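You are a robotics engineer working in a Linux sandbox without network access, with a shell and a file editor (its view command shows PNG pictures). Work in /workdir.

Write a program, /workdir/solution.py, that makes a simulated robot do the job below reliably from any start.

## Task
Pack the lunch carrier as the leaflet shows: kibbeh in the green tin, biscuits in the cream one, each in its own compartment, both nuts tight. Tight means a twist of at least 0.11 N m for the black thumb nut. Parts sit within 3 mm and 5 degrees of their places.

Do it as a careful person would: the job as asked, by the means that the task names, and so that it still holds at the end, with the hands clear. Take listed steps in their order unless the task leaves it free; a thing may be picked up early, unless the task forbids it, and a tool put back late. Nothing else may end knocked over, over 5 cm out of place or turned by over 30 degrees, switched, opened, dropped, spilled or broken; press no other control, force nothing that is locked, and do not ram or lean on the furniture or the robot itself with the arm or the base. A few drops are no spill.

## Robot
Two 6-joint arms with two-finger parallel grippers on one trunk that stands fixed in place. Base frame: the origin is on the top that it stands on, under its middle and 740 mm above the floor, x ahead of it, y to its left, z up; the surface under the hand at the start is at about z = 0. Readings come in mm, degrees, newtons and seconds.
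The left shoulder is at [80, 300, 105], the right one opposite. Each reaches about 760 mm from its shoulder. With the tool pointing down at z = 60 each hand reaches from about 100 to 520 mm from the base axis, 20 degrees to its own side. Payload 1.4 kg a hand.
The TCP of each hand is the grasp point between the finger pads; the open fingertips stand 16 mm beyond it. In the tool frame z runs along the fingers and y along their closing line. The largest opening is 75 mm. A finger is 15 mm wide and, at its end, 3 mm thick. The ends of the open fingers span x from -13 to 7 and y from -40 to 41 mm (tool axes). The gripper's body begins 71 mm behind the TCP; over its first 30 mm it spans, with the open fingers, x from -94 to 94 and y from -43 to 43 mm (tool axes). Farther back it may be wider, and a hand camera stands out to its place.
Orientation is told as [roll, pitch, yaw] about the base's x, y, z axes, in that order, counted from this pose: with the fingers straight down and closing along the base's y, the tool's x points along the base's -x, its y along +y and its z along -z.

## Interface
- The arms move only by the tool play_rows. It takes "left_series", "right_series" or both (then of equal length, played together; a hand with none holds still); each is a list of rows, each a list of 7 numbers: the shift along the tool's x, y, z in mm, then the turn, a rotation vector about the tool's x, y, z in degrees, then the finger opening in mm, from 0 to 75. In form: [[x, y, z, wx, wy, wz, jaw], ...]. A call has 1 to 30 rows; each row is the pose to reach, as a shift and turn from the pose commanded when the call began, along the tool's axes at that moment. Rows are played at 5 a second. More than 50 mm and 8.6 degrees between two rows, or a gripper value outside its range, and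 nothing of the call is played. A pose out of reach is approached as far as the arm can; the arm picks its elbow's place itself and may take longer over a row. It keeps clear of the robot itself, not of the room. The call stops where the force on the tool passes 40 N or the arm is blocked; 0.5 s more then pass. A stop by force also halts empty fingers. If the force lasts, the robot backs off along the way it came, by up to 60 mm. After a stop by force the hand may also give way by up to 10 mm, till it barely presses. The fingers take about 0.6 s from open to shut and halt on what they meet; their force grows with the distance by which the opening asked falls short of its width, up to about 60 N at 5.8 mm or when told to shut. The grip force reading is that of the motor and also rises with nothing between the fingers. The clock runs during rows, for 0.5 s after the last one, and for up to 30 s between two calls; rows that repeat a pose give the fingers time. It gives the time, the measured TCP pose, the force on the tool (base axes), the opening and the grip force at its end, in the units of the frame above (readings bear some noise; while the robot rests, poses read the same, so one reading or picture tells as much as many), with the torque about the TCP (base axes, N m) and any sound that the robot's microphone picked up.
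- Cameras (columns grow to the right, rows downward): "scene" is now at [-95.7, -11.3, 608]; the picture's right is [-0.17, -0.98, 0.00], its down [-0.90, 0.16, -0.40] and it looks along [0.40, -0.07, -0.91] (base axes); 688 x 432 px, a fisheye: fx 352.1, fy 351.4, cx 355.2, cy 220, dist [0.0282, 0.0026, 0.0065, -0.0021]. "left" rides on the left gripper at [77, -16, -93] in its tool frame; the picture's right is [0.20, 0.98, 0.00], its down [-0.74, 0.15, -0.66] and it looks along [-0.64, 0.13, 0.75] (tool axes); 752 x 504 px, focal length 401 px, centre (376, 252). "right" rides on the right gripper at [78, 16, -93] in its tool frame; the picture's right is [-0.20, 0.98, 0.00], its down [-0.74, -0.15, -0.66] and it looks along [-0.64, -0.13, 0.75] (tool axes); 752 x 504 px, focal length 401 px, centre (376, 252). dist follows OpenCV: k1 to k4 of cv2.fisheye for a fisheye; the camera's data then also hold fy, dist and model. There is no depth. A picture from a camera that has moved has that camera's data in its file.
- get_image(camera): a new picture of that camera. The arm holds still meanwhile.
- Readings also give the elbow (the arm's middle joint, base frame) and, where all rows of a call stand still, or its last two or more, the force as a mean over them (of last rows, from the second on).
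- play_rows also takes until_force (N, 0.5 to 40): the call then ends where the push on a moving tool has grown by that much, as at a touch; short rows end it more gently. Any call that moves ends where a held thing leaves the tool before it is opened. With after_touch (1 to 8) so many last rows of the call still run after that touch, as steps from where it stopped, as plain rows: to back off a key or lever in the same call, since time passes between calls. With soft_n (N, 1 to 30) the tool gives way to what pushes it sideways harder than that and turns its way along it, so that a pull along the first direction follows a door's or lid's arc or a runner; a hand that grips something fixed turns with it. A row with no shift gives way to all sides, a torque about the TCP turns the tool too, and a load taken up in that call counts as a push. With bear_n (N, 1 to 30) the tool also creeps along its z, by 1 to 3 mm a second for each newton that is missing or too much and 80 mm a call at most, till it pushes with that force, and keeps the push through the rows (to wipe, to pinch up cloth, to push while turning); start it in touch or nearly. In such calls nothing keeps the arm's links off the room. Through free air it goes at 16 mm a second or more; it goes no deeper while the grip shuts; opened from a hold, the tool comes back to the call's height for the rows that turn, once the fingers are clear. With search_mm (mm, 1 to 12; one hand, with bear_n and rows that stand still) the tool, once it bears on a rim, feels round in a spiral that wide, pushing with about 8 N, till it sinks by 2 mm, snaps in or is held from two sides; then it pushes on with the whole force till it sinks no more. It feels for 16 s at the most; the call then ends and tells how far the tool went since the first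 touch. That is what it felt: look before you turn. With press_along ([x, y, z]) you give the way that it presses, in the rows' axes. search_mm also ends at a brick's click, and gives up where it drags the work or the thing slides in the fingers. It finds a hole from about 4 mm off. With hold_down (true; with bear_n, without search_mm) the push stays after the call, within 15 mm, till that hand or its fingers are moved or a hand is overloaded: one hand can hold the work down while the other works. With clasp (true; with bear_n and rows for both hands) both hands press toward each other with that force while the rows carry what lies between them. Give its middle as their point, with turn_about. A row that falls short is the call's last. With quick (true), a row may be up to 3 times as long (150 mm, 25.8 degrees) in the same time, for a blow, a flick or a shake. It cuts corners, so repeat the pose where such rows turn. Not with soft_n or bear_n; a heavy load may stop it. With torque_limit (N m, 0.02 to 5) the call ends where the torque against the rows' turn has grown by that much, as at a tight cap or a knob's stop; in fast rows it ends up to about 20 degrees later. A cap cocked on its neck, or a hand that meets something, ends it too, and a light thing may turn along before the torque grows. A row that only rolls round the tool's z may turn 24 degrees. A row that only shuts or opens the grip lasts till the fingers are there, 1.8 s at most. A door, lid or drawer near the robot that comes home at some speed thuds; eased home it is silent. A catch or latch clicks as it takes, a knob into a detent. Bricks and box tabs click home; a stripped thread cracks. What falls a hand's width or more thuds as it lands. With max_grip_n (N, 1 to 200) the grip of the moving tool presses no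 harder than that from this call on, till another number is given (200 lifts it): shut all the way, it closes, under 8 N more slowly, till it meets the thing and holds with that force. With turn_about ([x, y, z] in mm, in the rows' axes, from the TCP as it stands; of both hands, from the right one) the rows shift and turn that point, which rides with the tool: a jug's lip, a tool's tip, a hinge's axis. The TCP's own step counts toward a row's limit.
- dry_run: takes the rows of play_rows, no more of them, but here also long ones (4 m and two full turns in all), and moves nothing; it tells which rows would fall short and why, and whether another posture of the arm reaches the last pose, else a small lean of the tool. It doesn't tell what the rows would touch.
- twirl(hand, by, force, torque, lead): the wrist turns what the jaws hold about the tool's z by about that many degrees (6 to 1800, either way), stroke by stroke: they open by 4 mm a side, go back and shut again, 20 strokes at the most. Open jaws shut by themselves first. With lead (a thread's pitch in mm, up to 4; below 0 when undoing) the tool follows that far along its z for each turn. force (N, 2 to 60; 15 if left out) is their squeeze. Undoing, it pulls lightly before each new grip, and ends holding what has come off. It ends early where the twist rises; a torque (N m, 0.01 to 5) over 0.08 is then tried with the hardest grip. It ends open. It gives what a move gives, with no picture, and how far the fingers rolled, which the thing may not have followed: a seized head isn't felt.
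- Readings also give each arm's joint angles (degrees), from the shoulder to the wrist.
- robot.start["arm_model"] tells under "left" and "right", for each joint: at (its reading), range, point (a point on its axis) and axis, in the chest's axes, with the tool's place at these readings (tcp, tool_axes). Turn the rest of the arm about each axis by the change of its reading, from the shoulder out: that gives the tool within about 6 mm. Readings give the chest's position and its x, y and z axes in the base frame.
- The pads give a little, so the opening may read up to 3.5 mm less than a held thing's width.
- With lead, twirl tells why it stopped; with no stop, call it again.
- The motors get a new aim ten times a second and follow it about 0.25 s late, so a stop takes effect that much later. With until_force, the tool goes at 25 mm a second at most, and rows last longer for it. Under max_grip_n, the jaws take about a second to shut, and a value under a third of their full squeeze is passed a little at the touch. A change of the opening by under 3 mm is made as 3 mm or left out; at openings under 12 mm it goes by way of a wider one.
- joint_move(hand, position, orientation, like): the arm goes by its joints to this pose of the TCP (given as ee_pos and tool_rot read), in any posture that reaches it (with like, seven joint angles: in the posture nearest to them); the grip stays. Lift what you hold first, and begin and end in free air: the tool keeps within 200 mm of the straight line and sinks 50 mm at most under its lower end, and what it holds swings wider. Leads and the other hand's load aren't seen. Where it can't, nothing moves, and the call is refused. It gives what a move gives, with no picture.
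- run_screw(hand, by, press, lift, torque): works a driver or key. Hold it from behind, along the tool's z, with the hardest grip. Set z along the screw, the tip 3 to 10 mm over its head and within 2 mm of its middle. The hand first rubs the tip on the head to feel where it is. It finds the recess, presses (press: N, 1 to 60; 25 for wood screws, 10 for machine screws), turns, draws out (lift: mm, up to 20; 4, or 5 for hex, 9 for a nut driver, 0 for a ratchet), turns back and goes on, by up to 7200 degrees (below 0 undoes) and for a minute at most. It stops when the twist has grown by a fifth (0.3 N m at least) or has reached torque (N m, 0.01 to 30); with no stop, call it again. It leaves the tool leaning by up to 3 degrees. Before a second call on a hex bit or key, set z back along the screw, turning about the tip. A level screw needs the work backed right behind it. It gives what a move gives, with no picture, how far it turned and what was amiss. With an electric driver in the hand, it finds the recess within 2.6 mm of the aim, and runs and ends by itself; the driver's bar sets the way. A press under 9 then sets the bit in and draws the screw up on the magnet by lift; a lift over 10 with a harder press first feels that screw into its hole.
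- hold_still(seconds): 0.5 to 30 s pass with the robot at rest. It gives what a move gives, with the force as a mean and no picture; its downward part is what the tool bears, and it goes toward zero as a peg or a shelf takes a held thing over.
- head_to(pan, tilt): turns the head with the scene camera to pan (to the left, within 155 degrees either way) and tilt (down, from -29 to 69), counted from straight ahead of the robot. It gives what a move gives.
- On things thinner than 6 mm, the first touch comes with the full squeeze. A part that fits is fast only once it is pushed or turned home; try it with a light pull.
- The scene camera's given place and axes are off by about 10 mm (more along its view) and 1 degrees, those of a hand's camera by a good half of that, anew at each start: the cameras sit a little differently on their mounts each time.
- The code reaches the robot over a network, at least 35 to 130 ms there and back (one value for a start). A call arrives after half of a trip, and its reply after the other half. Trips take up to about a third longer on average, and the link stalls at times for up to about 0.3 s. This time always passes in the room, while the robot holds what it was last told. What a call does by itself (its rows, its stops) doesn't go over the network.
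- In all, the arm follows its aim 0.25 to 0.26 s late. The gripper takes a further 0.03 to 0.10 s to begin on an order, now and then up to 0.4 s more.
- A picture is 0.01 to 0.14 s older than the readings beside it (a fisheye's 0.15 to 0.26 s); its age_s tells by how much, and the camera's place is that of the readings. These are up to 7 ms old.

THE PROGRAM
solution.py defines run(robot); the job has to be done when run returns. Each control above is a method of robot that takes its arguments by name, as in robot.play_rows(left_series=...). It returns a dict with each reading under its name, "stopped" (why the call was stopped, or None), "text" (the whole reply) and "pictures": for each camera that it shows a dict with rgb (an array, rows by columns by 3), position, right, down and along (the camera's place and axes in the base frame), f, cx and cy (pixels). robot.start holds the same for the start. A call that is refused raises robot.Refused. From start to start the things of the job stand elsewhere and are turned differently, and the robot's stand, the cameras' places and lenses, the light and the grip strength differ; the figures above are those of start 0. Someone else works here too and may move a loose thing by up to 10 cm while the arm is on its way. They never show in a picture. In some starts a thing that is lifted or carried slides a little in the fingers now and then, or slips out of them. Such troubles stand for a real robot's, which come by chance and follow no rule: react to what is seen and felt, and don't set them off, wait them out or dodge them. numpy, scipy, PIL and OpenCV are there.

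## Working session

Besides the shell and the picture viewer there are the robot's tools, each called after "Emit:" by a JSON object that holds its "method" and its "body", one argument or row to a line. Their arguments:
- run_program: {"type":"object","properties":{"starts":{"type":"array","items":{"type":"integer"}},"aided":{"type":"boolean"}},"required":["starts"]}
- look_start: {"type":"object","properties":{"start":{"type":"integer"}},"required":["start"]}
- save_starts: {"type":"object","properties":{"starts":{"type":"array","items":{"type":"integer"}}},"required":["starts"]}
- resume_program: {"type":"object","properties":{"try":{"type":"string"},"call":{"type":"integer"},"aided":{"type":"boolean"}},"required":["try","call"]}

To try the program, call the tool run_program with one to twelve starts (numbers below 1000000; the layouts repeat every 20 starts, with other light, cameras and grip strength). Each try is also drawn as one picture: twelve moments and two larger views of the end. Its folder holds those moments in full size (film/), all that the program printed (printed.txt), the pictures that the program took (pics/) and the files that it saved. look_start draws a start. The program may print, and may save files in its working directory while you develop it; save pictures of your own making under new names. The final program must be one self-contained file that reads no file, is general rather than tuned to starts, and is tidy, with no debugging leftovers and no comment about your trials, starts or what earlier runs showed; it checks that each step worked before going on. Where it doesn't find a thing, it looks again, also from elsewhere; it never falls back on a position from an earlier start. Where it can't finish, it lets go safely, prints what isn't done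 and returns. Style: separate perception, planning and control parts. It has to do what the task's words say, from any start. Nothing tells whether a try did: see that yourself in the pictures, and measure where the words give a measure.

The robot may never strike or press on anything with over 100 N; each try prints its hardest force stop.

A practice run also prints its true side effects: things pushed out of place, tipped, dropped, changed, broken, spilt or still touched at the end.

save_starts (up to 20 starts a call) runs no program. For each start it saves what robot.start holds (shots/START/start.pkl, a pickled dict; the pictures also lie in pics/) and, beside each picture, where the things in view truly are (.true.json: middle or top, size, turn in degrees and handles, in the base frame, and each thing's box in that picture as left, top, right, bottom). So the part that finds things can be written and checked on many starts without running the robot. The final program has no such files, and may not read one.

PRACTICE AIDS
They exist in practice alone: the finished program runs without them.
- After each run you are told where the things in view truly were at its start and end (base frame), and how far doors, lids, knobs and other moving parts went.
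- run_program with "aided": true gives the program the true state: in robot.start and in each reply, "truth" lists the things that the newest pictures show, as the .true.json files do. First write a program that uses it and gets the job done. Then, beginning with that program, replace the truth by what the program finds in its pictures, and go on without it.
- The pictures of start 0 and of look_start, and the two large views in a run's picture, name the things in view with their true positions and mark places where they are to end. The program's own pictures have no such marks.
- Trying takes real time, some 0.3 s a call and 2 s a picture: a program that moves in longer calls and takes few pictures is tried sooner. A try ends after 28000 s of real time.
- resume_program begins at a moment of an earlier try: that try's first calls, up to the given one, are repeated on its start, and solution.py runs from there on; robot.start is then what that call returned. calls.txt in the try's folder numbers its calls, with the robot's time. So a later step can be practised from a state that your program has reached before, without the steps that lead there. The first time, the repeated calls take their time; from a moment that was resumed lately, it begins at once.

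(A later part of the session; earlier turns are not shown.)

```bash
cd /workdir; cat src/e_calibration.py
```

```text
# ======================================================================================
# Perception: finding the robot's own errors
# ======================================================================================

class FingerOutline:
    """The edges of the two fingers, in the axes of the hand camera as it was designed."""

    OUTER = [((5.72, 23.89, -52.58), (5.84, 10.03, -19.77)), ((5.63, 8.32, -16.61), (5.45, 4.27, 5.8)),
             ((4.42, 1.7, 14.77), (4.42, 0.7, 14.77))]
    INNER = [((1.36, 0.1, 13.74), (-5.55, 0.14, 13.77)), ((-14, -0.02, 4.9), (-53.37, 2.56, -38.7))]
    radius = 60.0

    def __init__(self, side, gap):
        rows = []
        for line, end in itertools.product(self.OUTER + (self.INNER if gap > 50 else []), ENDS):
            start, stop = apply(inverse(nominal_camera_mount(side)), (np.array(line) + [0, gap / 2, 0]) * [1, end, 1])
            count = int(np.ceil(length(stop - start) / 2))
            rows += [(start + (index + 0.5) / count * (stop - start), (stop - start) / count) for index in range(count)]
        self.points, self.stretches = np.array(rows).transpose(1, 0, 2)
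        self.middle = self.points.mean(0)

    def edges_seen_from(self, eye):
        return self.points - self.middle, self.stretches, np.ones(len(self.points), bool)

    def hides(self, eye, points, grow):
        return np.zeros(len(points), bool)


@dataclass
class Shot:
    """A hand camera's picture with the readings beside it."""
    data: dict
    reading: np.ndarray
    gap: float


class Calibration:
    """One arm's errors: the zeros of its joints, the place of its stand and the seat of its camera."""

    SIZES = np.array([0.5, 0.5, 0.5, 1.5, 1.5, 3.0, 4.0, 4.0, 4.0])
    MOUNT_DOUBT = doubt_of([4, 4, 8, 0.4, 0.4, 0.4])

    def __init__(self, side):
        self.side = side
        self.kinematics = Kinematics(side)
        self.errors = np.zeros(len(self.SIZES))
        self.mount = nominal_camera_mount(side)
        self.home = None

    def pose_at(self, joints):
        """Where the tool truly is when the joints read this."""
        return shift(*self.errors[6:]) @ self.kinematics.forward(joints + self.errors[:6])

    def joints_for(self, pose):
        joints = self.kinematics.solve(shift(*-self.errors[6:]) @ pose)
        return None if joints is None else joints - self.errors[:6]

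    def true_pose(self, reading):
        return self.pose_at(self.kinematics.solve(reading))

    def picture(self, shot):
        tool = self.true_pose(shot.reading)
        data = dict(shot.data, cx=shot.data["cx"] - 0.5, cy=shot.data["cy"] - 0.5)
        return Picture(data, tool @ self.mount, [(finger_shape(round(shot.gap)), tool)])

    def fit_mount(self, shots):
        """Finds the camera's seat from where it sees the fingers."""
        views = []
        for shot in shots:
            picture = self.picture(shot)
            picture.pose, picture.blockers = np.eye(4), []
            outline = FingerOutline(self.side, shot.gap)
            views.append((picture, Thing(types.SimpleNamespace(shape=outline), shift(*outline.middle))))
        guesses = []
        for picture, fingers in views[:5]:
            arm = lever(fingers.shape.middle)
            fit(picture, [fingers], arm @ self.MOUNT_DOUBT @ arm.T)
            guesses.append(untwist(fingers.pose @ shift(*-fingers.shape.middle)))
        error = np.median(guesses, 0)
        for reach in (4, 3, 2):
            stiffness, pull = np.linalg.inv(self.MOUNT_DOUBT), np.zeros(6)
            for picture, fingers in views:
                fingers.pose = twist(error) @ shift(*fingers.shape.middle)
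                arm = lever(fingers.shape.middle)
                doubt = arm @ self.MOUNT_DOUBT @ arm.T
                result = refine(picture, [fingers], [fingers.pose], doubt, reaches=(reach, reach))
                information = arm.T @ result.information @ arm * result.overall ** 2
                stiffness = stiffness + information
                pull += information @ untwist(fingers.pose @ shift(*-fingers.shape.middle))
            error = np.linalg.solve(stiffness, pull)
        self.mount = nominal_camera_mount(self.side) @ inverse(twist(error))


class Adjustment:
    """Finds the joint errors with which all sightings of the large things agree best."""

    WOBBLE = doubt_of([0.5, 0.5, 0.5, 0.25, 0.25, 0.25])

    def __init__(self, calibrations):
        self.calibrations = calibrations
        self.sightings = []
        self.anchors = {}

    def observe(self, calibration, shot, things):
        """Fits the things that a shot shows well and solves anew; tells how many were seen."""
        picture = calibration.picture(shot)
        known = sum(sighting[0] is calibration for sighting in self.sightings)
        lean = 4 if known < 2 else 2.5
        before = len(self.sightings)
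        for thing in things:
            if length(thing.middle - picture.eye) > 420 or share_in_view(picture, thing) < 0.7:
                continue
            seen = Thing(thing.kind, thing.pose)
            spread = 19 if known < 2 else 7 if thing in self.anchors else 13
            result = fit(picture, [seen], doubt_of([spread, spread, 6, lean, lean, 1 if thing.kind.round else 4]),
                         others=[other for other in things if other is not thing])
            if result.overall > 0.55 and has_its_colour(picture, seen):
                arm = lever(seen.pose[:3, 3] - picture.eye)
                doubt = 4 * result.doubt + arm @ self.WOBBLE @ arm.T + doubt_of([0] * 5 + [90 * thing.kind.round])
                self.sightings.append((calibration, calibration.kinematics.solve(shot.reading), thing,
                                       inverse(picture.pose) @ seen.pose, np.linalg.inv(np.linalg.cholesky(doubt))))
                self.anchors.setdefault(thing, thing.pose)
        if len(self.sightings) > before:
            self.solve()
        return len(self.sightings) - before

    def solve(self):
        things = list(self.anchors)
        split = len(Calibration.SIZES) * len(self.calibrations)
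        sizes = np.concatenate([Calibration.SIZES for _ in self.calibrations]
                               + [(20, 20, 0.2, 0.1, 0.1, 5) if thing.kind is FRAME else (20, 20, 6, 3, 3, 5)
                                  for thing in things])

        def residuals(values):
            for calibration, errors in zip(self.calibrations, values[:split].reshape(len(self.calibrations), -1)):
                calibration.errors = errors
            for thing, step in zip(things, values[split:].reshape(-1, 6)):
                thing.pose = nudged(self.anchors[thing], step)
            return np.concatenate([values / sizes] + [
                (calibration.pose_at(calibration.home) - calibration.kinematics.forward(calibration.home))[:3, 3] / 2.5
                for calibration in self.calibrations] + [
                scale @ nudge_between(calibration.pose_at(joints) @ calibration.mount @ seen, thing.pose)
                for calibration, joints, thing, seen, scale in self.sightings])

        start = np.concatenate([calibration.errors for calibration in self.calibrations]
                               + [nudge_between(self.anchors[thing], thing.pose) for thing in things])
        residuals(least_squares(residuals, start, loss="soft_l1", f_scale=2.0, x_scale=sizes, max_nfev=15).x)
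        for thing in things:
            thing.doubt = doubt_of([1.5, 1.5, 1.5, 0.5, 0.5, 0.5])


def head_correction(picture, things):
    """How the head camera truly sits, from where it sees things whose places are known."""
    copies = [Thing(thing.kind, thing.pose) for thing in things]
    arm = lever(copies[0].pose[:3, 3] - picture.eye)
    doubt = arm @ doubt_of([7, 7, 12, 0.8, 0.8, 0.8], picture.pose[:3, :3]) @ arm.T
    fit(picture, copies, joint_doubt(copies, doubt, [doubt_of([1, 1, 1, 0.3, 0.3, 0.5])] * (len(copies) - 1)))
    return inverse(picture.pose) @ things[0].pose @ inverse(copies[0].pose) @ picture.pose
```

```bash
cd /workdir; cat src/f_planning.py
```

```text
# ======================================================================================
# Planning
# ======================================================================================

@dataclass
class Handling:
    """How the fingers take a kind of thing.

    holds are the places for the pads, as x, y and the tool's yaw in the thing's axes; tip_height is that
    of the fingertips above its underside; gaps are the least and the most that the fingers read on it;
    force limits their squeeze, and on brittle things they feel their way; food is let go a little above
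    its seat, by drop; blindness is the cost of seating a part with only one post in view.
    """
    holds: tuple
    tip_height: float
    leans: tuple
    gaps: tuple
    opening: int
    release: int
    force: float = 200.0
    brittle: bool = False
    drop: float = 0.0
    blindness: float = 0.0


ON_AXIS = ((0, 0, 0),)
TIN_HANDLING = Handling(((0, -20, 90), (-20, 0, 0)), 6.5, (-12, 0, 12, 24, 34), (0.8, 5), 20, 16, blindness=2.0)
HANDLING = {GREEN_TIN: TIN_HANDLING, CREAM_TIN: TIN_HANDLING,
            KIBBEH: Handling(ON_AXIS, 7, (-20, 0, 12, 24, 34), (28, 36), 46, 40, force=4, drop=2),
            BISCUIT: Handling(ON_AXIS, 4.5, (-20, 0, 12, 24, 34), (30.4, 36), 46, 39, brittle=True, drop=3.5),
            LID: Handling(ON_AXIS, 13, (0, 12, 24, 34), (17, 25), 44, 34, blindness=0.7),
            HANDLE: Handling(ON_AXIS, 34, (0, 12, 24, 34, 44), (12, 18), 38, 30),
            NUT: Handling(ON_AXIS, 6, (-38, -30, -15, 0, 15, 25, 35), (22, 28), 42, 36)}
TIPPING_LEANS = (-38, -30, -15, 0, 15, 30, 38)
RIGHTED = 24.0
PARKED = np.array([-35.0, -30, 75, 80, 90, 0])
HOVER = 9.0
STROKE_STEP = 8.0
DEAD_END = 1000.0


def grasp_at(point, yaw, lean, depth=5.0):
    """The tool's pose with a point between the pads, this far beyond the TCP."""
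    turn = tool_turn(yaw, lean)
    return pose_of(turn, point - depth * turn[:, 2])


@functools.lru_cache(maxsize=None)
def standing_grasps(kind):
    """The tool's poses on a thing that stands, in the thing's axes."""
    handling = HANDLING[kind]
    poses = [grasp_at(np.array([x, y, 0.0]), yaw, lean) for x, y, yaw in handling.holds for lean in handling.leans]
    return [shift(z=handling.tip_height - finger_shape(0).lowest(pose)) @ pose for pose in poses]


def lying_grasps(thing):
    """The tool's poses, in the thing's axes, that let it be tipped upright about the fingers' closing line."""
    yaws = bearing(thing.pose[:3, 2]) + np.arange(0, 360, 30 if tilt_of(thing.pose) > 150 else 180)
    waist = apply(thing.pose, [0, 0, 13.3])
    poses = [grasp_at(waist, yaw, lean, 9.0) for yaw in yaws for lean in TIPPING_LEANS]
    return [inverse(thing.pose) @ shift(z=max(thing.bottom + 3 - finger_shape(0).lowest(pose), 0)) @ pose
            for pose in poses]


def way_to(thing, grasp):
    """The tool's poses for taking a thing: where it looks at it, where it hovers and where it grips."""
    gripping = thing.pose @ grasp
    hovering = shift(z=thing.top + 8 - finger_shape(0).lowest(gripping)) @ gripping
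    return [hovering @ shift(z=-35), hovering, gripping]


def way_into(frame, seat, goal, hold):
    """The tool's poses for seating a part: where it arrives, where it hovers and where it lets go."""
    rise = seat.entry + HOVER - seat.pose[2, 3]
    return [frame.pose @ shift(z=height) @ goal @ inverse(hold) for height in (rise + 7, rise, HANDLING[seat.kind].drop)]


def held_across(goal, hold):
    """Whether the hand camera looks across the posts' line, and so sees both posts, when a part is at its goal."""
    return abs(wrap(yaw_of(goal @ inverse(hold)), 180)) > 45


def segment_distances(points, segments):
    """For each segment, given by its two ends, the distance of each point."""
    offsets, ways = points - segments[:, :1], segments[:, 1:] - segments[:, :1]
    shares = np.clip((offsets * ways).sum(-1) / length(ways) ** 2, 0, 1)
    return length(offsets - shares[..., None] * ways)


class Room:
    """Judges the poses of one arm by its joints' limits and by what stands in the way.

    BULGES are spheres round the left hand, as middle and radius, that the robot keeps off its links and stands, and
    further off the other hand; daring takes them to be that much smaller, and leaves it to the robot to refuse.
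    """

    BULGES = np.array([(-54, 0, -75, 115), (-3, 52, -62, 63), (-3, -52, -62, 63), (2, 40, -5, 57), (2, -40, -5, 57),
                       (81, -20, -128, 66)], float)
    LIFTED = np.array([0.0, -12, 85, 80, 90, 0])
    LIFTS = (0.0, 0.1, 0.22, 0.4, 0.65, 1.0)

    def __init__(self, calibration, obstacles, setbacks, daring, beside):
        self.calibration = calibration
        self.kinematics = calibration.kinematics
        self.obstacles = obstacles
        self.setbacks = setbacks
        self.bulges = self.BULGES[:, :3] * [1, self.kinematics.sign, 1]
        hand = apply(self.kinematics.forward(beside), self.bulges[[0, -1, 3, 4]])
        places = self.kinematics.joint_places(beside)
        other_arm = np.array([*zip(places, places[1:]), hand[:2], hand[2:]]) * [1, -1, 1]
        self.links = np.concatenate([[[(60, y - 69, 41), (60, y + 69, 41)] for y in (300, -300)], other_arm])
        self.radii = self.BULGES[:, 3] - 3 - daring + np.array([0, 0, 0, 0, 0, 0, 70, 30])[:, None]

    def strain(self, poses):
        """A cost that grows toward the joints' limits, with the tool's lean and where the same has failed before."""
        if any(refused and not apart(pose, poses[-1], 6, 4) for pose, refused in self.setbacks):
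            return np.inf
        margin = np.inf
        for pose in poses:
            margin = min(margin, self.kinematics.margin(self.calibration.joints_for(pose)))
            if margin < 2:
                return np.inf
        failures = sum(not apart(pose, poses[-1], 20, 14) for pose, _ in self.setbacks)
        return 12 / margin + ((180 - tilt_of(poses[-1])) / 30) ** 2 + 2 * failures

    def clearance(self, joints, gap, load=None):
        """How far the hand, and its load as shape and pose in the hand, keep from everything."""
        pose = self.calibration.pose_at(joints)
        points = self.obstacles[np.all(np.abs(self.obstacles[:, :2] - pose[:2, 3]) < 230, 1)]
        links = np.concatenate([[self.kinematics.joint_places(joints)[:2]], self.links])
        distances = [HAND.clearance(pose, points), HAND.lowest(pose), finger_shape(gap).clearance(pose, points) + 6,
                     np.min(segment_distances(apply(self.kinematics.forward(joints), self.bulges), links) - self.radii)]
        if load:
            distances.append(load[0].clearance(pose @ load[1], points))
        return min(distances)

    def crowding(self, poses, gap, least=7.0):
        """A cost that grows as the hand comes near to things."""
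        nearest = least + 18
        for pose in poses[::-1]:
            nearest = min(nearest, self.clearance(self.calibration.joints_for(pose), gap))
            if nearest < least:
                return np.inf
        return 12 / (nearest - least + 4) - 12 / 22

    def cheapest(self, options, gap, least=7.0):
        """The least cost, and its label, among options that each hold an extra cost, poses and a label."""
        best = (np.inf, None)
        for cost, poses, label in sorted(((extra + self.strain(poses), poses, label) for extra, poses, label in options),
                                         key=lambda option: option[0]):
            if cost >= best[0]:
                break
            best = min(best, (cost + self.crowding(poses, gap, least), label), key=lambda pair: pair[0])
        return best

    def exits(self, joints):
        """Ways out of a posture, each with its cost: straight up if need be, then toward the lifted or the parked one."""
        pose = self.calibration.pose_at(joints)
        for height in (0, 20, 45):
            raised = self.calibration.joints_for(shift(z=height) @ pose) if height else joints
            if height == 0 or self.kinematics.margin(raised) > 0:
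                for cost, change in [(share, share * (self.LIFTED - raised)) for share in self.LIFTS] + [(1.2, PARKED - raised)]:
                    yield cost + height / 100, [joints, raised, raised + change * [0, 1, 1, 1, 1, 0]]

    def route(self, start, goal, gap, load=None, berth=20.0):
        """Postures that lead from one to another, lifted no more than is needed to keep clear; or None."""
        floor = 45.0 if load else 68.0

        def state(joints):
            pose = self.calibration.pose_at(joints)
            lowest = min([finger_shape(gap).lowest(pose)] + ([load[0].lowest(pose @ load[1])] if load else []))
            return pose[:3, 3], np.array([self.clearance(joints, gap, load), lowest])

        ends = [(place, np.minimum(spare - 30 / berth, (berth / 3, floor))) for place, spare in (state(start), state(goal))]

        @functools.lru_cache(maxsize=None)
        def clear(first, second):
            first, second = np.array(first), np.array(second)
            for share in np.linspace(0, 1, 2 + int(np.abs((second - first) * [1, 1, 1, 0.6, 0.5, 0.35]).max() / 2)):
                place, spare = state(first + share * (second - first))
                needed = np.min([(berth, floor)] + [least + (berth / 100, 0.2) * length((place - end)[None, :2])
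                                                    for end, least in ends], 0)
                if np.any(spare < needed):
                    return False
            return True

        for (_, leaving), (_, arriving) in sorted(itertools.product(self.exits(start), self.exits(goal)),
                                                  key=lambda pair: pair[0][0] + pair[1][0] + max(pair[0][0], pair[1][0])):
            postures = leaving + arriving[::-1]
            if all(clear(tuple(postures[leg]), tuple(postures[leg + 1])) for leg in (0, 4, 1, 3, 2)):
                return postures
        return self.route(start, goal, gap, load, berth / 2) if berth > 10 else None

    def viewpoints(self, point, distances, floor):
        """Postures, with the fingertips above a height, from which the hand camera sees a point."""
        found = []
        azimuth = bearing(point - self.kinematics.base)
        for turn, lean, distance in itertools.product((0, -35, 35, -70, 70, -100, 100), (10, -10, -25, 25, 40), distances):
            pose = pose_of(tool_turn(azimuth + turn, lean))
            camera = pose @ self.calibration.mount
            pose = shift(*(point - apply(camera, distance * unit(np.array([0, -0.17, 1]))))) @ pose
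            joints = self.calibration.joints_for(pose)
            if (self.kinematics.margin(joints) > 5 and finger_shape(75).lowest(pose) > floor
                    and self.clearance(joints, 75) >= 30):
                found.append(joints)
        return found


@dataclass
class Pick:
    cost: float
    side: str
    thing: Thing
    grasp: np.ndarray


@dataclass
class Threading:
    """The arm that turns a nut, its grasp, and the nut's yaws through one stroke."""
    cost: float
    side: str
    grasp: np.ndarray
    yaws: np.ndarray


class Planner:
    """Chooses arms, grasps and places from what is known of the scene."""

    def __init__(self, scene, calibrations):
        self.scene = scene
        self.calibrations = calibrations
        self.setbacks = {side: [] for side in SIDES}

    def room(self, side, without=None, daring=0.0, beside=PARKED):
        return Room(self.calibrations[side], self.scene.obstacles(without), self.setbacks[side], daring, beside)

    def tour(self, side, start):
        """Postures, as unlike as may be, from which a hand camera sees the frame and the nearest large things."""
        room = self.room(side)
        others = sorted((thing for thing in self.scene.loose if not thing.kind.small),
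                        key=lambda thing: length(thing.middle - room.kinematics.base))
        chosen = []
        for thing, count in zip([self.scene.carrier.frame, *others], (4, 2, 2)):
            views = room.viewpoints(thing.middle, (230, 290), 95)
            for _ in range(min(count, len(views))):
                chosen.append(max(views, key=lambda view: min((length((view - other) * [1, 2, 1, 1, 1, 0.6])
                                                               for other in chosen), default=0)))
        ordered = [start]
        while chosen:
            ordered.append(chosen.pop(int(np.argmin([np.abs(view - ordered[-1]).max() for view in chosen]))))
        return ordered[1:]

    def viewpoint(self, point, distances, joints):
        """The arm and the posture with which a point is seen best, or None."""
        found = [(self.room(side).strain([self.calibrations[side].pose_at(view)]) + np.abs(view - joints[side]).max() / 200,
                  side, view) for side in SIDES for view in self.room(side).viewpoints(point, distances, 70)[:12]]
        return min(found, key=lambda option: option[0])[1:] if found else None

    def vantage(self, side, beside):
        """A pose, beside a posture of the other arm, from which a hand camera sees the posts' tops slantwise; or None."""
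        tops = self.scene.carrier.frame.pose @ shift(z=POST_TOP)
        backs = [(distance, pose_of(about_z(roll) @ rotation(aim), (0, 0, -distance)) @ inverse(self.calibrations[side].mount))
                 for distance in range(300, 421, 40) for roll in range(-30, 211, 30)
                 for aim in ((-16, 0, 0), (-9, 22, 0), (-9, -22, 0))]
        options = []
        for heading, dip, (distance, back) in itertools.product(range(0, 360, 15), (16, 26, 36), backs):
            pose = tops @ pose_of(about_z(heading) @ about_y(90 + dip)) @ back
            slant = abs(abs(wrap(heading, 180)) - 55)
            if pose[2, 3] > POST_TOP and slant < 40:
                options.append((distance / 25 + (slant / 22) ** 2 + 400 / length(pose[:2, 3]), [pose], pose))
        return self.room(side, beside=beside).cheapest(options, 15, 20)[1]

    def picks(self, thing, without=None, joints=None, daring=0.0):
        """For each arm and way of holding, the best pick of a thing; joints are those of the arms that are at hand."""
        found = {}
        gap = HANDLING[thing.kind].opening
        grasps = standing_grasps(thing.kind) if thing.standing else lying_grasps(thing)
        turns = [upright((0, 0, 0), turn) for turn in (thing.kind.turns if thing.standing else (0,))]
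        for side in SIDES:
            room = self.room(side, without or thing, daring)
            for number, grasp in enumerate(grasps):
                options = [(self.detour(side, joints, way[1]), way, turn @ grasp)
                           for turn in turns for way in [way_to(thing, turn @ grasp)]
                           if finger_shape(gap).lowest(way[-1]) > thing.bottom + 2]
                cost, chosen = room.cheapest(options, gap)
                if chosen is not None:
                    found[side, number] = Pick(cost, side, thing, chosen)
        return found

    def detour(self, side, joints, pose):
        if joints and side not in joints:
            return 2.0
        goal = self.calibrations[side].joints_for(pose) if joints else None
        return 0.0 if goal is None else min(np.abs(goal - joints[side]).max() / 100, 0.5)

    def seating(self, side, kind, hold):
        """The cost of seating a part that is held so, with the seat and the part's pose in the frame's axes."""
        carrier = self.scene.carrier
        options = []
        for seat, turn in itertools.product(carrier.free_seats(kind), kind.turns):
            goal = seat.pose @ upright((0, 0, 0), turn)
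            way = way_into(carrier.frame, seat, goal, hold)
            if tilt_of(way[-1]) > 130:
                options.append((0.0 if held_across(goal, hold) else HANDLING[kind].blindness, way, (seat, goal)))
        return self.room(side).cheapest(options, HANDLING[kind].release)

    def seatings(self, kind):
        return {(side, number): self.seating(side, kind, inverse(grasp))[0]
                for side in SIDES for number, grasp in enumerate(standing_grasps(kind))}

    @staticmethod
    def direct(picks, seatings):
        """Those of a thing's picks from which it can be seated, with the cost of both."""
        return [Pick(pick.cost + seatings[key], pick.side, pick.thing, pick.grasp)
                for key, pick in picks.items() if pick.thing.standing and seatings[key] < np.inf]

    def next_pick(self, things, joints):
        """The best pick among things of one kind: one that leads to a seat, or a much easier one that leads nearer to it."""
        seatings = self.seatings(things[0].kind)
        for daring in (0.0, 6.0):
            choices = [self.picks(thing, None, joints, daring) for thing in things]
            best = min((pick for picks in choices for pick in self.direct(picks, seatings)),
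                       key=lambda pick: pick.cost, default=None)
            limit = best.cost if best else DEAD_END
            for pick in sorted((pick for picks in choices for pick in picks.values()),
                               key=lambda pick: (self.least_tilt(pick) >= RIGHTED, pick.cost + self.least_tilt(pick) / 10)):
                spare = limit - pick.cost
                if spare > 5 and self.stopover(pick.side, pick.thing, inverse(pick.grasp), seatings)[0] < spare:
                    return pick
            if best:
                return best
        return None

    @staticmethod
    def least_tilt(pick):
        """How nearly upright a thing can be set down from a pick."""
        return 0.0 if pick.thing.standing else min(tilt_of(pose_of(tool_turn(0, lean)) @ inverse(pick.grasp))
                                                   for lean in TIPPING_LEANS)

    def stopover(self, side, thing, hold, seatings=None):
        """The cost and the pose of setting a held thing down on the table, so that it can be seated or righted from there."""
        kind = thing.kind
        seatings = seatings or self.seatings(kind)
        room = self.room(side, thing)
        reach = length(kind.shape.corners[:, :2]).max()
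        found = []
        for spot in self.scene.free_spots(reach + 12 if kind.small else reach - 15, thing):
            options = {}
            for pose in self.poses_on(spot, thing, hold):
                tilt = tilt_of(pose)
                rest = 0 if tilt < RIGHTED else 90 if abs(tilt - 90) < 22 else None
                if rest is not None and kind.shape.clearance(pose, room.obstacles) > 10:
                    yaw = bearing(pose[:3, 2]) if rest else 0.0 if kind.round else yaw_of(pose)
                    way = [shift(z=45) @ pose @ inverse(hold), pose @ inverse(hold)]
                    options.setdefault((rest, round(yaw)), []).append((abs(tilt - rest) / 20 + rest / 10, way, pose))
            for (rest, yaw), ways in options.items():
                cost, pose = room.cheapest(ways, HANDLING[kind].opening)
                if pose is not None:
                    found.append((cost + length(spot[:2] - self.scene.carrier.frame.middle[:2]) / 100, pose,
                                  resting(kind, spot, rest, yaw, spot[2])))
        best, chosen = np.inf, None
        for cost, pose, rested in sorted(found, key=lambda option: option[0]):
            if cost + 3 > best:
                break
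            picks = self.picks(rested, thing)
            onward = (self.direct(picks, seatings) if rested.standing else
                      [pick for pick in picks.values() if self.least_tilt(pick) < RIGHTED])
            cost += min([pick.cost for pick in onward], default=DEAD_END)
            if cost < best:
                best, chosen = cost, pose
        return best, chosen

    @staticmethod
    def poses_on(spot, thing, hold):
        """The poses that a held thing can be given just above a spot: upright, or as the tool's lean allows."""
        yaws = range(0, 360, 30)
        turns = [about_z(yaw) for yaw in yaws]
        if len(thing.kind.tilts) > 1 and not thing.standing:
            turns = [tool_turn(yaw, lean) @ hold[:3, :3] for yaw in yaws for lean in TIPPING_LEANS]
        for turn in turns:
            middle = turn @ thing.shape.middle
            yield pose_of(turn, spot + [-middle[0], -middle[1], 1 - thing.shape.lowest(pose_of(turn))])

    def threading(self, nut):
        """The best way to turn a nut that is on its post, or None."""
        found = []
        for side, grasp in itertools.product(SIDES, standing_grasps(NUT)):
            room = self.room(side, nut)
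            yaws = bearing(nut.middle - room.kinematics.base) + np.arange(120, -121, -STROKE_STEP)
            costs = []
            for yaw in yaws:
                way = [upright([*nut.pose[:2, 3], z], yaw) @ grasp for z in (THREAD_START + 26, NUT_SEAT)]
                cost = room.strain(way)
                costs.append(cost if cost == np.inf else cost + room.crowding(way, HANDLING[NUT].release))
            off_centre = length(apply(grasp, -Kinematics.WRIST_TO_TCP)[:2])
            for count in (16, 11, 6):
                found += [Threading(max(costs[first:first + count]) + 20 / count + off_centre / 30, side, grasp,
                                    yaws[first:first + count]) for first in range(len(yaws) - count + 1)]
        best = min(found, key=lambda threading: threading.cost)
        return best if best.cost < np.inf else None
```

```bash
cd /workdir; cat src/g_control.py
```

```text
# ======================================================================================
# Control
# ======================================================================================

class Trouble(Exception):
    """A step did not go as planned."""


class Halt(Trouble):
    """The robot ended a move early."""


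class Arm:
    """Moves one arm. Poses are true ones, unless they are called readings or commands."""

    ROW = np.array([30.0, 6.5])
    ROWS_PER_CALL = 26

    def __init__(self, robot, side):
        self.robot, self.side = robot, side
        self.calibration = Calibration(side)
        self.kinematics = self.calibration.kinematics
        self.note(robot.start)
        self.command = self.reading
        self.calibration.home = self.joints
        self.jaw = 75.0
        self.hold = None

    def note(self, reply):
        roll, pitch, yaw = reply[f"{self.side}_tool_rot"]
        self.reading = pose_of(about_z(yaw) @ about_y(pitch) @ about_x(roll) @ TOOL_DOWN, reply[f"{self.side}_ee_pos"])
        self.gap = float(reply[f"{self.side}_finger_gap"])
        self.squeeze = float(reply[f"{self.side}_finger_force"])
        self.moment = float(reply[f"{self.side}_moment"][2])

    @property
    def joints(self):
        return self.kinematics.solve(self.reading)

    @property
    def pose(self):
        return self.calibration.true_pose(self.reading)

    def reading_for(self, pose):
        joints = self.calibration.joints_for(pose)
        if joints is None:
            raise Trouble(f"the {self.side} arm does not reach that far")
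        return self.kinematics.forward(joints)

    def play(self, commands, jaws=None, **options):
        """Plays commanded poses, each with an opening, and raises Halt if the robot ends them early."""
        rows = list(zip(commands, jaws or itertools.repeat(self.jaw)))
        for first in range(0, len(rows), self.ROWS_PER_CALL):
            batch = rows[first:first + self.ROWS_PER_CALL]
            series = [[*untwist(inverse(self.command) @ command).tolist(), float(jaw)] for command, jaw in batch]
            try:
                reply = self.robot.play_rows(**{f"{self.side}_series": series}, **options)
            except self.robot.Refused as refusal:
                raise Halt(str(refusal)) from refusal
            self.note(reply)
            self.command, self.jaw = batch[-1]
            reason = reply["stopped"] or next((f"{key}: {reply[key]}" for key in reply if "out of reach" in key), None)
            if reason or apart(self.command, self.reading, 15, 5):
                self.command = self.reading
            if reason:
                raise Halt(reason)

    def travel(self, postures, jaw=None):
        """Goes through postures, easing off and in."""
        postures = [self.kinematics.solve(self.command), *postures]
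        joints = np.concatenate([np.linspace(first, second, 20) for first, second in zip(postures, postures[1:])])
        poses = [self.kinematics.forward(posture) for posture in joints]
        effort = np.cumsum([0] + [np.max(gap_between(*pair) / self.ROW) + 1e-6 for pair in zip(poses, poses[1:])])
        count = int(effort[-1]) + 3
        strides = np.minimum(np.minimum(np.arange(count), np.arange(count)[::-1]) + 1, 3)
        marks = np.cumsum(strides) / strides.sum() * effort[-1]
        rows = np.stack([np.interp(marks, effort, column) for column in joints.T], 1)
        self.play([self.kinematics.forward(row) for row in rows], [jaw] * count if jaw else None)

    def move(self, pose, step=10.0):
        """Goes a short way in a straight line, allowing for the present lag."""
        end = nudged(self.command, nudge_between(self.reading, self.reading_for(pose)))
        count = int(np.max(np.array(gap_between(self.command, end)) / (step, 4))) + 1
        self.play([blend(self.command, end, (index + 1) / count) for index in range(count)])

    def rise(self, height):
        self.move(shift(z=height) @ self.pose)

    def descend(self, goal, step=3.0):
        """Goes down the vertical through a pose, steering by the readings; tells how far above it that ended."""
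        height = self.pose[2, 3] - goal[2, 3]
        marks = [self.reading_for(shift(z=above) @ goal) for above in np.linspace(height, 0, int(abs(height) / step) + 2)]
        for here, ahead in zip(marks, marks[1:]):
            error = nudge_between(self.reading, here)
            if -error[2] > 2.4 + 0.04 * (marks[0][2, 3] - here[2, 3]):
                break
            self.play([nudged(self.command, error * [0.7, 0.7, 0, 0.7, 0.7, 0.7] + nudge_between(here, ahead))])
        return self.pose[2, 3] - goal[2, 3]

    def rub(self, goal):
        """Slides what is held round on what has caught it, in widening circles, till it sinks to a pose; or False."""
        for radius in (1.5, 2.5, 3.5, 4.5):
            caught = self.pose[2, 3] - goal[2, 3]
            middle = self.reading_for(shift(z=caught - 2.5) @ goal)
            circle = [nudged(middle, np.array([radius * np.cos(angle), radius * np.sin(angle), 0, 0, 0, np.sin(2.5 * angle)]))
                      for angle in np.radians(np.arange(0, 721, 40))]
            self.play(circle + [middle])
            if self.pose[2, 3] - goal[2, 3] < caught - 1.2 and self.descend(goal, 2.0) < 2.6:
                return True
        return False

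    @property
    def lag(self):
        """How far the command lies beyond the reading."""
        return nudge_between(self.reading, self.command)

    def sweep(self, poses, lag, **options):
        """Goes through poses, allowing for a lag that changes from the present one to this."""
        shares = np.minimum(np.arange(1, len(poses) + 1) / 4, 1)
        self.play([nudged(self.reading_for(pose), self.lag + share * (lag - self.lag)) for pose, share in zip(poses, shares)],
                  **options)

    def open(self, jaw, **options):
        try:
            self.play([self.command], [jaw], **options)
        except Halt as halt:
            if "left the tool" not in str(halt):
                raise

    def grip(self, handling):
        """Shuts the fingers; False if they miss."""
        if handling.brittle:
            return self.feel_for(handling)
        self.open(0, max_grip_n=handling.force)
        return self.feels(handling)

    def feel_for(self, handling):
        """Shuts the fingers a little more at each try, from well open, till they just press; False if they miss.

        The gripper goes by whole millimetres from where it truly is, and makes up with a jerk for a shortfall
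        of half a millimetre, so the opening is asked wider by a little less than that.
        """
        jaw, spare = handling.gaps[1] - 0.5, 0.38
        while jaw > handling.gaps[0] + 0.5:
            gap = self.gauge(handling)
            jaw = gap - int(gap - jaw + 1.2)
            self.open(jaw + spare)
            if self.squeeze > 1.4:
                return True
            if self.gap > jaw + 0.6:
                jaw, spare = jaw + 1, spare - 0.12
        return False

    def gauge(self, handling):
        """Opens the fingers and tells how far, finer than it reads: each opening falls otherwise on the sensor's steps."""
        gaps = []
        for more in (2, 7, 1, 4, 0):
            self.open(self.gap + round(handling.release + more - self.gap), max_grip_n=handling.force)
            gaps.append(self.gap)
        errors = wrap(np.array(gaps) - self.gap, 1.0)
        return self.gap + (errors.min() + errors.max()) / 2

    def feels(self, handling):
        """Whether the fingers read as they do on such a thing."""
        return handling.gaps[0] <= self.gap <= handling.gaps[1]

    def shot(self):
        self.note(self.robot.hold_still(seconds=0.5))
        return Shot(self.robot.get_image(camera=self.side)["pictures"][self.side], self.reading, self.gap)

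    def look(self):
        return self.calibration.picture(self.shot())


class Crew:
    """Both arms: one works, along clear routes, while the other is parked or looks on."""

    def __init__(self, robot, scene):
        self.arms = {side: Arm(robot, side) for side in SIDES}
        self.scene = scene
        self.planner = Planner(scene, {side: arm.calibration for side, arm in self.arms.items()})

    @property
    def joints(self):
        return {side: arm.joints for side, arm in self.arms.items()}

    def partner(self, arm):
        return next(other for other in self.arms.values() if other is not arm)

    @contextlib.contextmanager
    def attempt(self, arm, pose=None):
        """Tells the planner if a step toward this pose fails, or else where, so that it tries another way next."""
        try:
            yield
        except Trouble as trouble:
            self.planner.setbacks[arm.side].append((arm.pose if pose is None else pose, "would meet" in str(trouble)))
            raise

    def lead(self, arm, joints, jaw=None):
        load = None if arm.hold is None else (self.scene.held.shape, arm.hold)
        room = self.planner.room(arm.side, beside=self.partner(arm).joints)
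        route = room.route(arm.joints, joints, round(max(jaw or 0, arm.gap)), load)
        if route is None:
            raise Trouble(f"the {arm.side} arm has no clear way")
        arm.travel(route[1:], jaw)

    def park(self, *sides):
        for side in sides or SIDES:
            if np.abs(self.arms[side].joints - PARKED).max() > 3:
                self.lead(self.arms[side], PARKED)

    def go(self, arm, joints, jaw=None):
        self.park(self.partner(arm).side)
        self.lead(arm, joints, jaw)

    def reach(self, arm, pose, jaw=None):
        joints = arm.calibration.joints_for(pose)
        if arm.kinematics.margin(joints) < -1:
            raise Trouble(f"the {arm.side} arm does not reach that far")
        self.go(arm, joints, jaw)
```

```bash
cd /workdir; sed -n 1,290p src/h_job.py
```

```text
# ======================================================================================
# The job: looking about
# ======================================================================================

class Failure(Exception):
    """The job cannot be finished."""


class Astray(Trouble):
    """The carrier is not where it was."""


class Lookout:
    """Moves the cameras about, to find things and to learn the robot's errors."""

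    def __init__(self, robot, crew):
        self.robot, self.crew = robot, crew
        self.scene, self.planner = crew.scene, crew.planner
        self.head_error = np.eye(4)

    def head_picture(self):
        blockers = [(MAST, np.eye(4)), (STANDS, np.eye(4))]
        for arm in self.crew.arms.values():
            blockers += [(arm_shape(arm.kinematics, arm.joints), np.eye(4)), (HAND, arm.pose), (finger_shape(75), arm.pose)]
        picture = Picture(self.robot.get_image(camera="scene")["pictures"]["scene"], None, blockers)
        picture.pose = picture.pose @ self.head_error
        return picture

    def take_stock(self, picture):
        overhead = Overhead(picture)
        self.scene.discover(picture, overhead)
        self.scene.map_clutter(overhead)

    def begin(self):
        """Finds the things roughly, calibrates the arms and the head on the large ones, and finds the rest anew."""
        self.crew.park()
        self.robot.head_to(pan=0, tilt=64)
        self.robot.hold_still(seconds=0.5)
        self.take_stock(self.head_picture())
        if self.scene.carrier is None:
            self.search(FRAME)
        adjustment = Adjustment([arm.calibration for arm in self.crew.arms.values()])
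        large = [thing for thing in self.scene.things if not thing.kind.small]
        for arm in self.crew.arms.values():
            shots = []
            for joints, jaw in zip(self.planner.tour(arm.side, arm.joints), itertools.cycle((75, 55, 25))):
                self.crew.go(arm, joints, jaw)
                shots.append(arm.shot())
            arm.calibration.fit_mount(shots)
            if sum(adjustment.observe(arm.calibration, shot, large) for shot in shots) < 4:
                raise Trouble(f"the {arm.side} camera saw too little to be calibrated")
        self.crew.park()
        picture = self.head_picture()
        self.head_error = head_correction(picture, list(adjustment.anchors))
        picture.pose = picture.pose @ self.head_error
        self.scene.loose = [thing for thing in self.scene.loose if thing in adjustment.anchors]
        self.take_stock(picture)

    def survey(self):
        """Looks over the table with the arms out of the way, and into the carrier if a thing was lost near it."""
        self.crew.park()
        picture = self.head_picture()
        carrier = self.scene.carrier
        carrier.relocate(picture)
        lost = self.scene.lost
        if lost and length((lost.middle - carrier.frame.middle)[:2]) < 170:
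            self.search_carrier(lost.kind)
        self.scene.lost = None
        self.take_stock(picture)

    def inspect(self, point, distances=(230, 280)):
        """A hand camera's picture of a point, or None if neither arm can show it."""
        found = self.planner.viewpoint(point, distances, self.crew.joints)
        if found is None:
            return None
        arm = self.crew.arms[found[0]]
        with contextlib.suppress(Trouble), self.crew.attempt(arm, arm.calibration.pose_at(found[1])):
            self.crew.go(arm, found[1], 75)
            return arm.look()
        return None

    def search_carrier(self, kind):
        """Looks on and in the carrier for a thing that may have fallen there."""
        carrier = self.scene.carrier
        carrier.loosen()
        picture = self.inspect(apply(carrier.frame.pose, [0, 0, carrier.free_seats(kind)[0].pose[2, 3] + 10]))
        if picture and carrier.measure(picture):
            self.scene.discover_on_carrier(picture, kind)
        carrier.loosen()

    def search(self, kind):
        """Looks from one place after another until a missing thing of this kind turns up."""
        lacking = self.scene.lacking(kind)
        for picture in self.outlooks():
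            self.scene.discover(picture)
            if self.scene.lacking(kind) < lacking:
                return
        if self.scene.carrier:
            self.search_carrier(kind)
        if self.scene.lacking(kind) == lacking:
            raise Failure(f"a {kind.name} is nowhere to be seen")

    def outlooks(self):
        self.crew.park()
        yield self.head_picture()
        for azimuth in (10, -75):
            for arm in self.crew.arms.values():
                self.crew.lead(arm, np.array([azimuth, *PARKED[1:]]))
            yield self.head_picture()
        for x, y in sorted(itertools.product((-20, 130, 280, 430), range(-540, 541, 180)), key=lambda p: abs(p[1]) - p[0]):
            picture = self.inspect(np.array([x, y, 10.0]))
            if picture:
                yield picture


# ======================================================================================
# The job: packing
# ======================================================================================

class Packer:
    """Brings the parts to their seats."""

    NUDGES = ((0, 0), (0, 0), (1.5, 0), (-1.5, 0), (0, 1.5), (0, -1.5), (2, 2), (-2, -2), (2, -2), (-2, 2))

    def __init__(self, crew, lookout):
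        self.crew, self.lookout = crew, lookout
        self.scene, self.planner = crew.scene, crew.planner
        self.tries = 0
        self.observer = None

    def fill(self, kind, remaining):
        """Packs things of a kind till no more than so many of their seats remain free."""
        for _ in range(8):
            if len(self.scene.carrier.free_seats(kind)) <= remaining:
                return
            self.advance(kind)
        raise Trouble(f"the {kind.name} gets no nearer to its seat")

    def advance(self, kind):
        """Takes a thing of this kind to its seat, or a step nearer to it; after two failures it is gripped anew."""
        if self.scene.held is None:
            self.fetch(kind)
        for arm in self.crew.arms.values():
            if arm.hold is not None:
                self.tries += 1
                choice = self.planner.seating(arm.side, kind, arm.hold)[1]
                if choice and self.tries % 3:
                    self.seat(arm, *choice)
                else:
                    self.set_down(arm)

    def choose(self, things, joints):
        pick = self.planner.next_pick(things, joints)
        if pick is None:
            for thing in things:
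                self.scene.dismiss(thing)
            raise Trouble(f"neither arm can get hold of the {things[0].kind.name}")
        return pick

    def fetch(self, kind):
        handling = HANDLING[kind]
        if not self.scene.loose_ones(kind):
            self.lookout.search(kind)
            return
        pick = self.choose(self.scene.loose_ones(kind), self.crew.joints)
        arm, thing = self.crew.arms[pick.side], pick.thing
        with self.crew.attempt(arm, thing.pose @ pick.grasp):
            self.crew.reach(arm, way_to(thing, pick.grasp)[0], handling.opening)
        if not self.scene.update(arm.look(), thing):
            raise Trouble(f"the {kind.name} is not where it was")
        pick = self.choose([thing], {arm.side: arm.joints})
        if pick.side == arm.side:
            with self.crew.attempt(arm, thing.pose @ pick.grasp):
                self.take(arm, thing, pick.grasp)

    def take(self, arm, thing, grasp):
        handling = HANDLING[thing.kind]
        _, hovering, planned = way_to(thing, grasp)
        self.crew.reach(arm, hovering)
        if not self.scene.examine(arm.look(), thing, 4 * STEP_DOUBT):
            raise Trouble(f"the {thing.kind.name} has moved")
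        _, hovering, gripping = way_to(thing, grasp)
        if apart(planned, gripping, 8, 12):
            raise Trouble(f"the {thing.kind.name} lies otherwise than it seemed")
        if arm.descend(gripping) > 4.5:
            raise Trouble(f"the fingers met something above the {thing.kind.name}")
        if not arm.grip(handling):
            arm.open(handling.opening)
            raise Trouble(f"the fingers missed the {thing.kind.name}")
        self.scene.take(thing)
        arm.hold, self.tries = inverse(grasp), 0
        arm.move(hovering)
        self.check_hold(arm)

    def check_hold(self, arm):
        """Measures how the thing lies in the fingers, and gives the picture."""
        picture = arm.look()
        held = self.scene.held
        held.pose = arm.pose @ arm.hold
        if not (arm.feels(HANDLING[held.kind]) and self.scene.follow_held(picture, arm.pose)):
            raise Trouble(f"the {held.kind.name} has left the fingers")
        arm.hold = inverse(arm.pose) @ held.pose
        return picture

    def measure_carrier(self, picture):
        if not self.scene.carrier.measure(picture, [self.scene.held] if self.scene.held else []):
            raise Astray("the carrier is not where it was")

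    def sight(self, arm):
        """Measures the held part and the carrier, with the other hand's camera too if that looks on."""
        self.measure_carrier(self.check_hold(arm))
        if self.observer:
            picture = self.observer.look()
            picture.blockers += [(finger_shape(round(arm.gap)), arm.pose), (HAND, arm.pose)]
            if not self.scene.cross_check(picture, arm.pose):
                raise Trouble(f"the other hand does not see the {self.scene.held.kind.name} over the carrier")
            arm.hold = inverse(arm.pose) @ self.scene.held.pose

    def call_observer(self, arm):
        """Brings the other hand to where it sees the posts, and gives it; None if there is no such place."""
        other = self.crew.partner(arm)
        for _ in range(4):
            pose = self.planner.vantage(other.side, arm.joints)
            if pose is not None:
                with contextlib.suppress(Trouble), self.crew.attempt(other, pose):
                    self.crew.lead(other, other.calibration.joints_for(pose), 15)
                    return other
        return None

    def line_up(self, arm, seat, goal, planned):
        """Brings the held part over its seat by sight, and gives the tool's pose with the part seated."""
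        for attempt in range(5):
            self.sight(arm)
            if apart(inverse(planned), inverse(arm.hold), 6, 7):
                raise Trouble(f"the {seat.kind.name} has slid in the fingers")
            _, hovering, seated = way_into(self.scene.carrier.frame, seat, goal, arm.hold)
            error = nudge_between(arm.pose, hovering)
            if attempt and length(error[:2]) < 1.5 and length(error[3:]) < 1.0:
                break
            if error[2] > -3:
                arm.move(shift(z=6) @ hovering)
            arm.descend(hovering, 2.5)
        return seated

    def seat(self, arm, seat, goal):
        carrier, thing, planned = self.scene.carrier, self.scene.held, arm.hold
        carrier.loosen()
        arriving, _, seated = way_into(carrier.frame, seat, goal, planned)
        with self.crew.attempt(arm, seated):
            self.crew.reach(arm, arriving)
            self.observer = None if thing.kind.round or held_across(goal, planned) else self.call_observer(arm)
            for nudge in self.NUDGES:
                seated = shift(*carrier.frame.pose[:3, :2] @ nudge) @ self.line_up(arm, seat, goal, planned)
                arriving = shift(z=7) @ arm.pose
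                if self.insert(arm, seat, seated):
                    break
                arm.move(arriving)
            else:
                raise Trouble(f"the {thing.kind.name} does not go in")
        self.let_go(arm)
        self.scene.lost = thing
        arm.move(way_to(thing, inverse(thing.pose) @ arm.pose)[1])
        if self.observer:
            carrier.loosen()
        if not carrier.admit((self.observer or arm).look(), seat, thing):
            raise Trouble(f"the {thing.kind.name} does not sit as it should")
        self.scene.lost = None
        if arriving[2, 3] > arm.pose[2, 3]:
            arm.move(arriving)

    def insert(self, arm, seat, seated):
        """Lowers the held part into its seat and presses it home; False if it is caught on the way."""
        if seat.kind in FOOD:
            return arm.descend(seated, 2.5) < 3
        if seat.kind is not LID:
            started = shift(z=seat.entry - 8 - seat.pose[2, 3]) @ seated
            if arm.descend(started, 2.0) > 2.8 and not (seat.kind is NUT and arm.rub(started)):
                return False
            self.sight(arm)
            local = self.scene.carrier.local(self.scene.held.pose)
            if not seat.has_entered(local) or tilt_of(local) > 8:
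                return False
        return seat.kind is NUT or arm.descend(shift(z=-2.5) @ seated, 2.5) < 5.5

    def back_off(self, arm):
        """Lifts the hand straight out of whatever it is in, and finds out whether it still holds its thing."""
        shapes = [(finger_shape(round(arm.gap)), arm.pose)]
        if arm.hold is not None:
```

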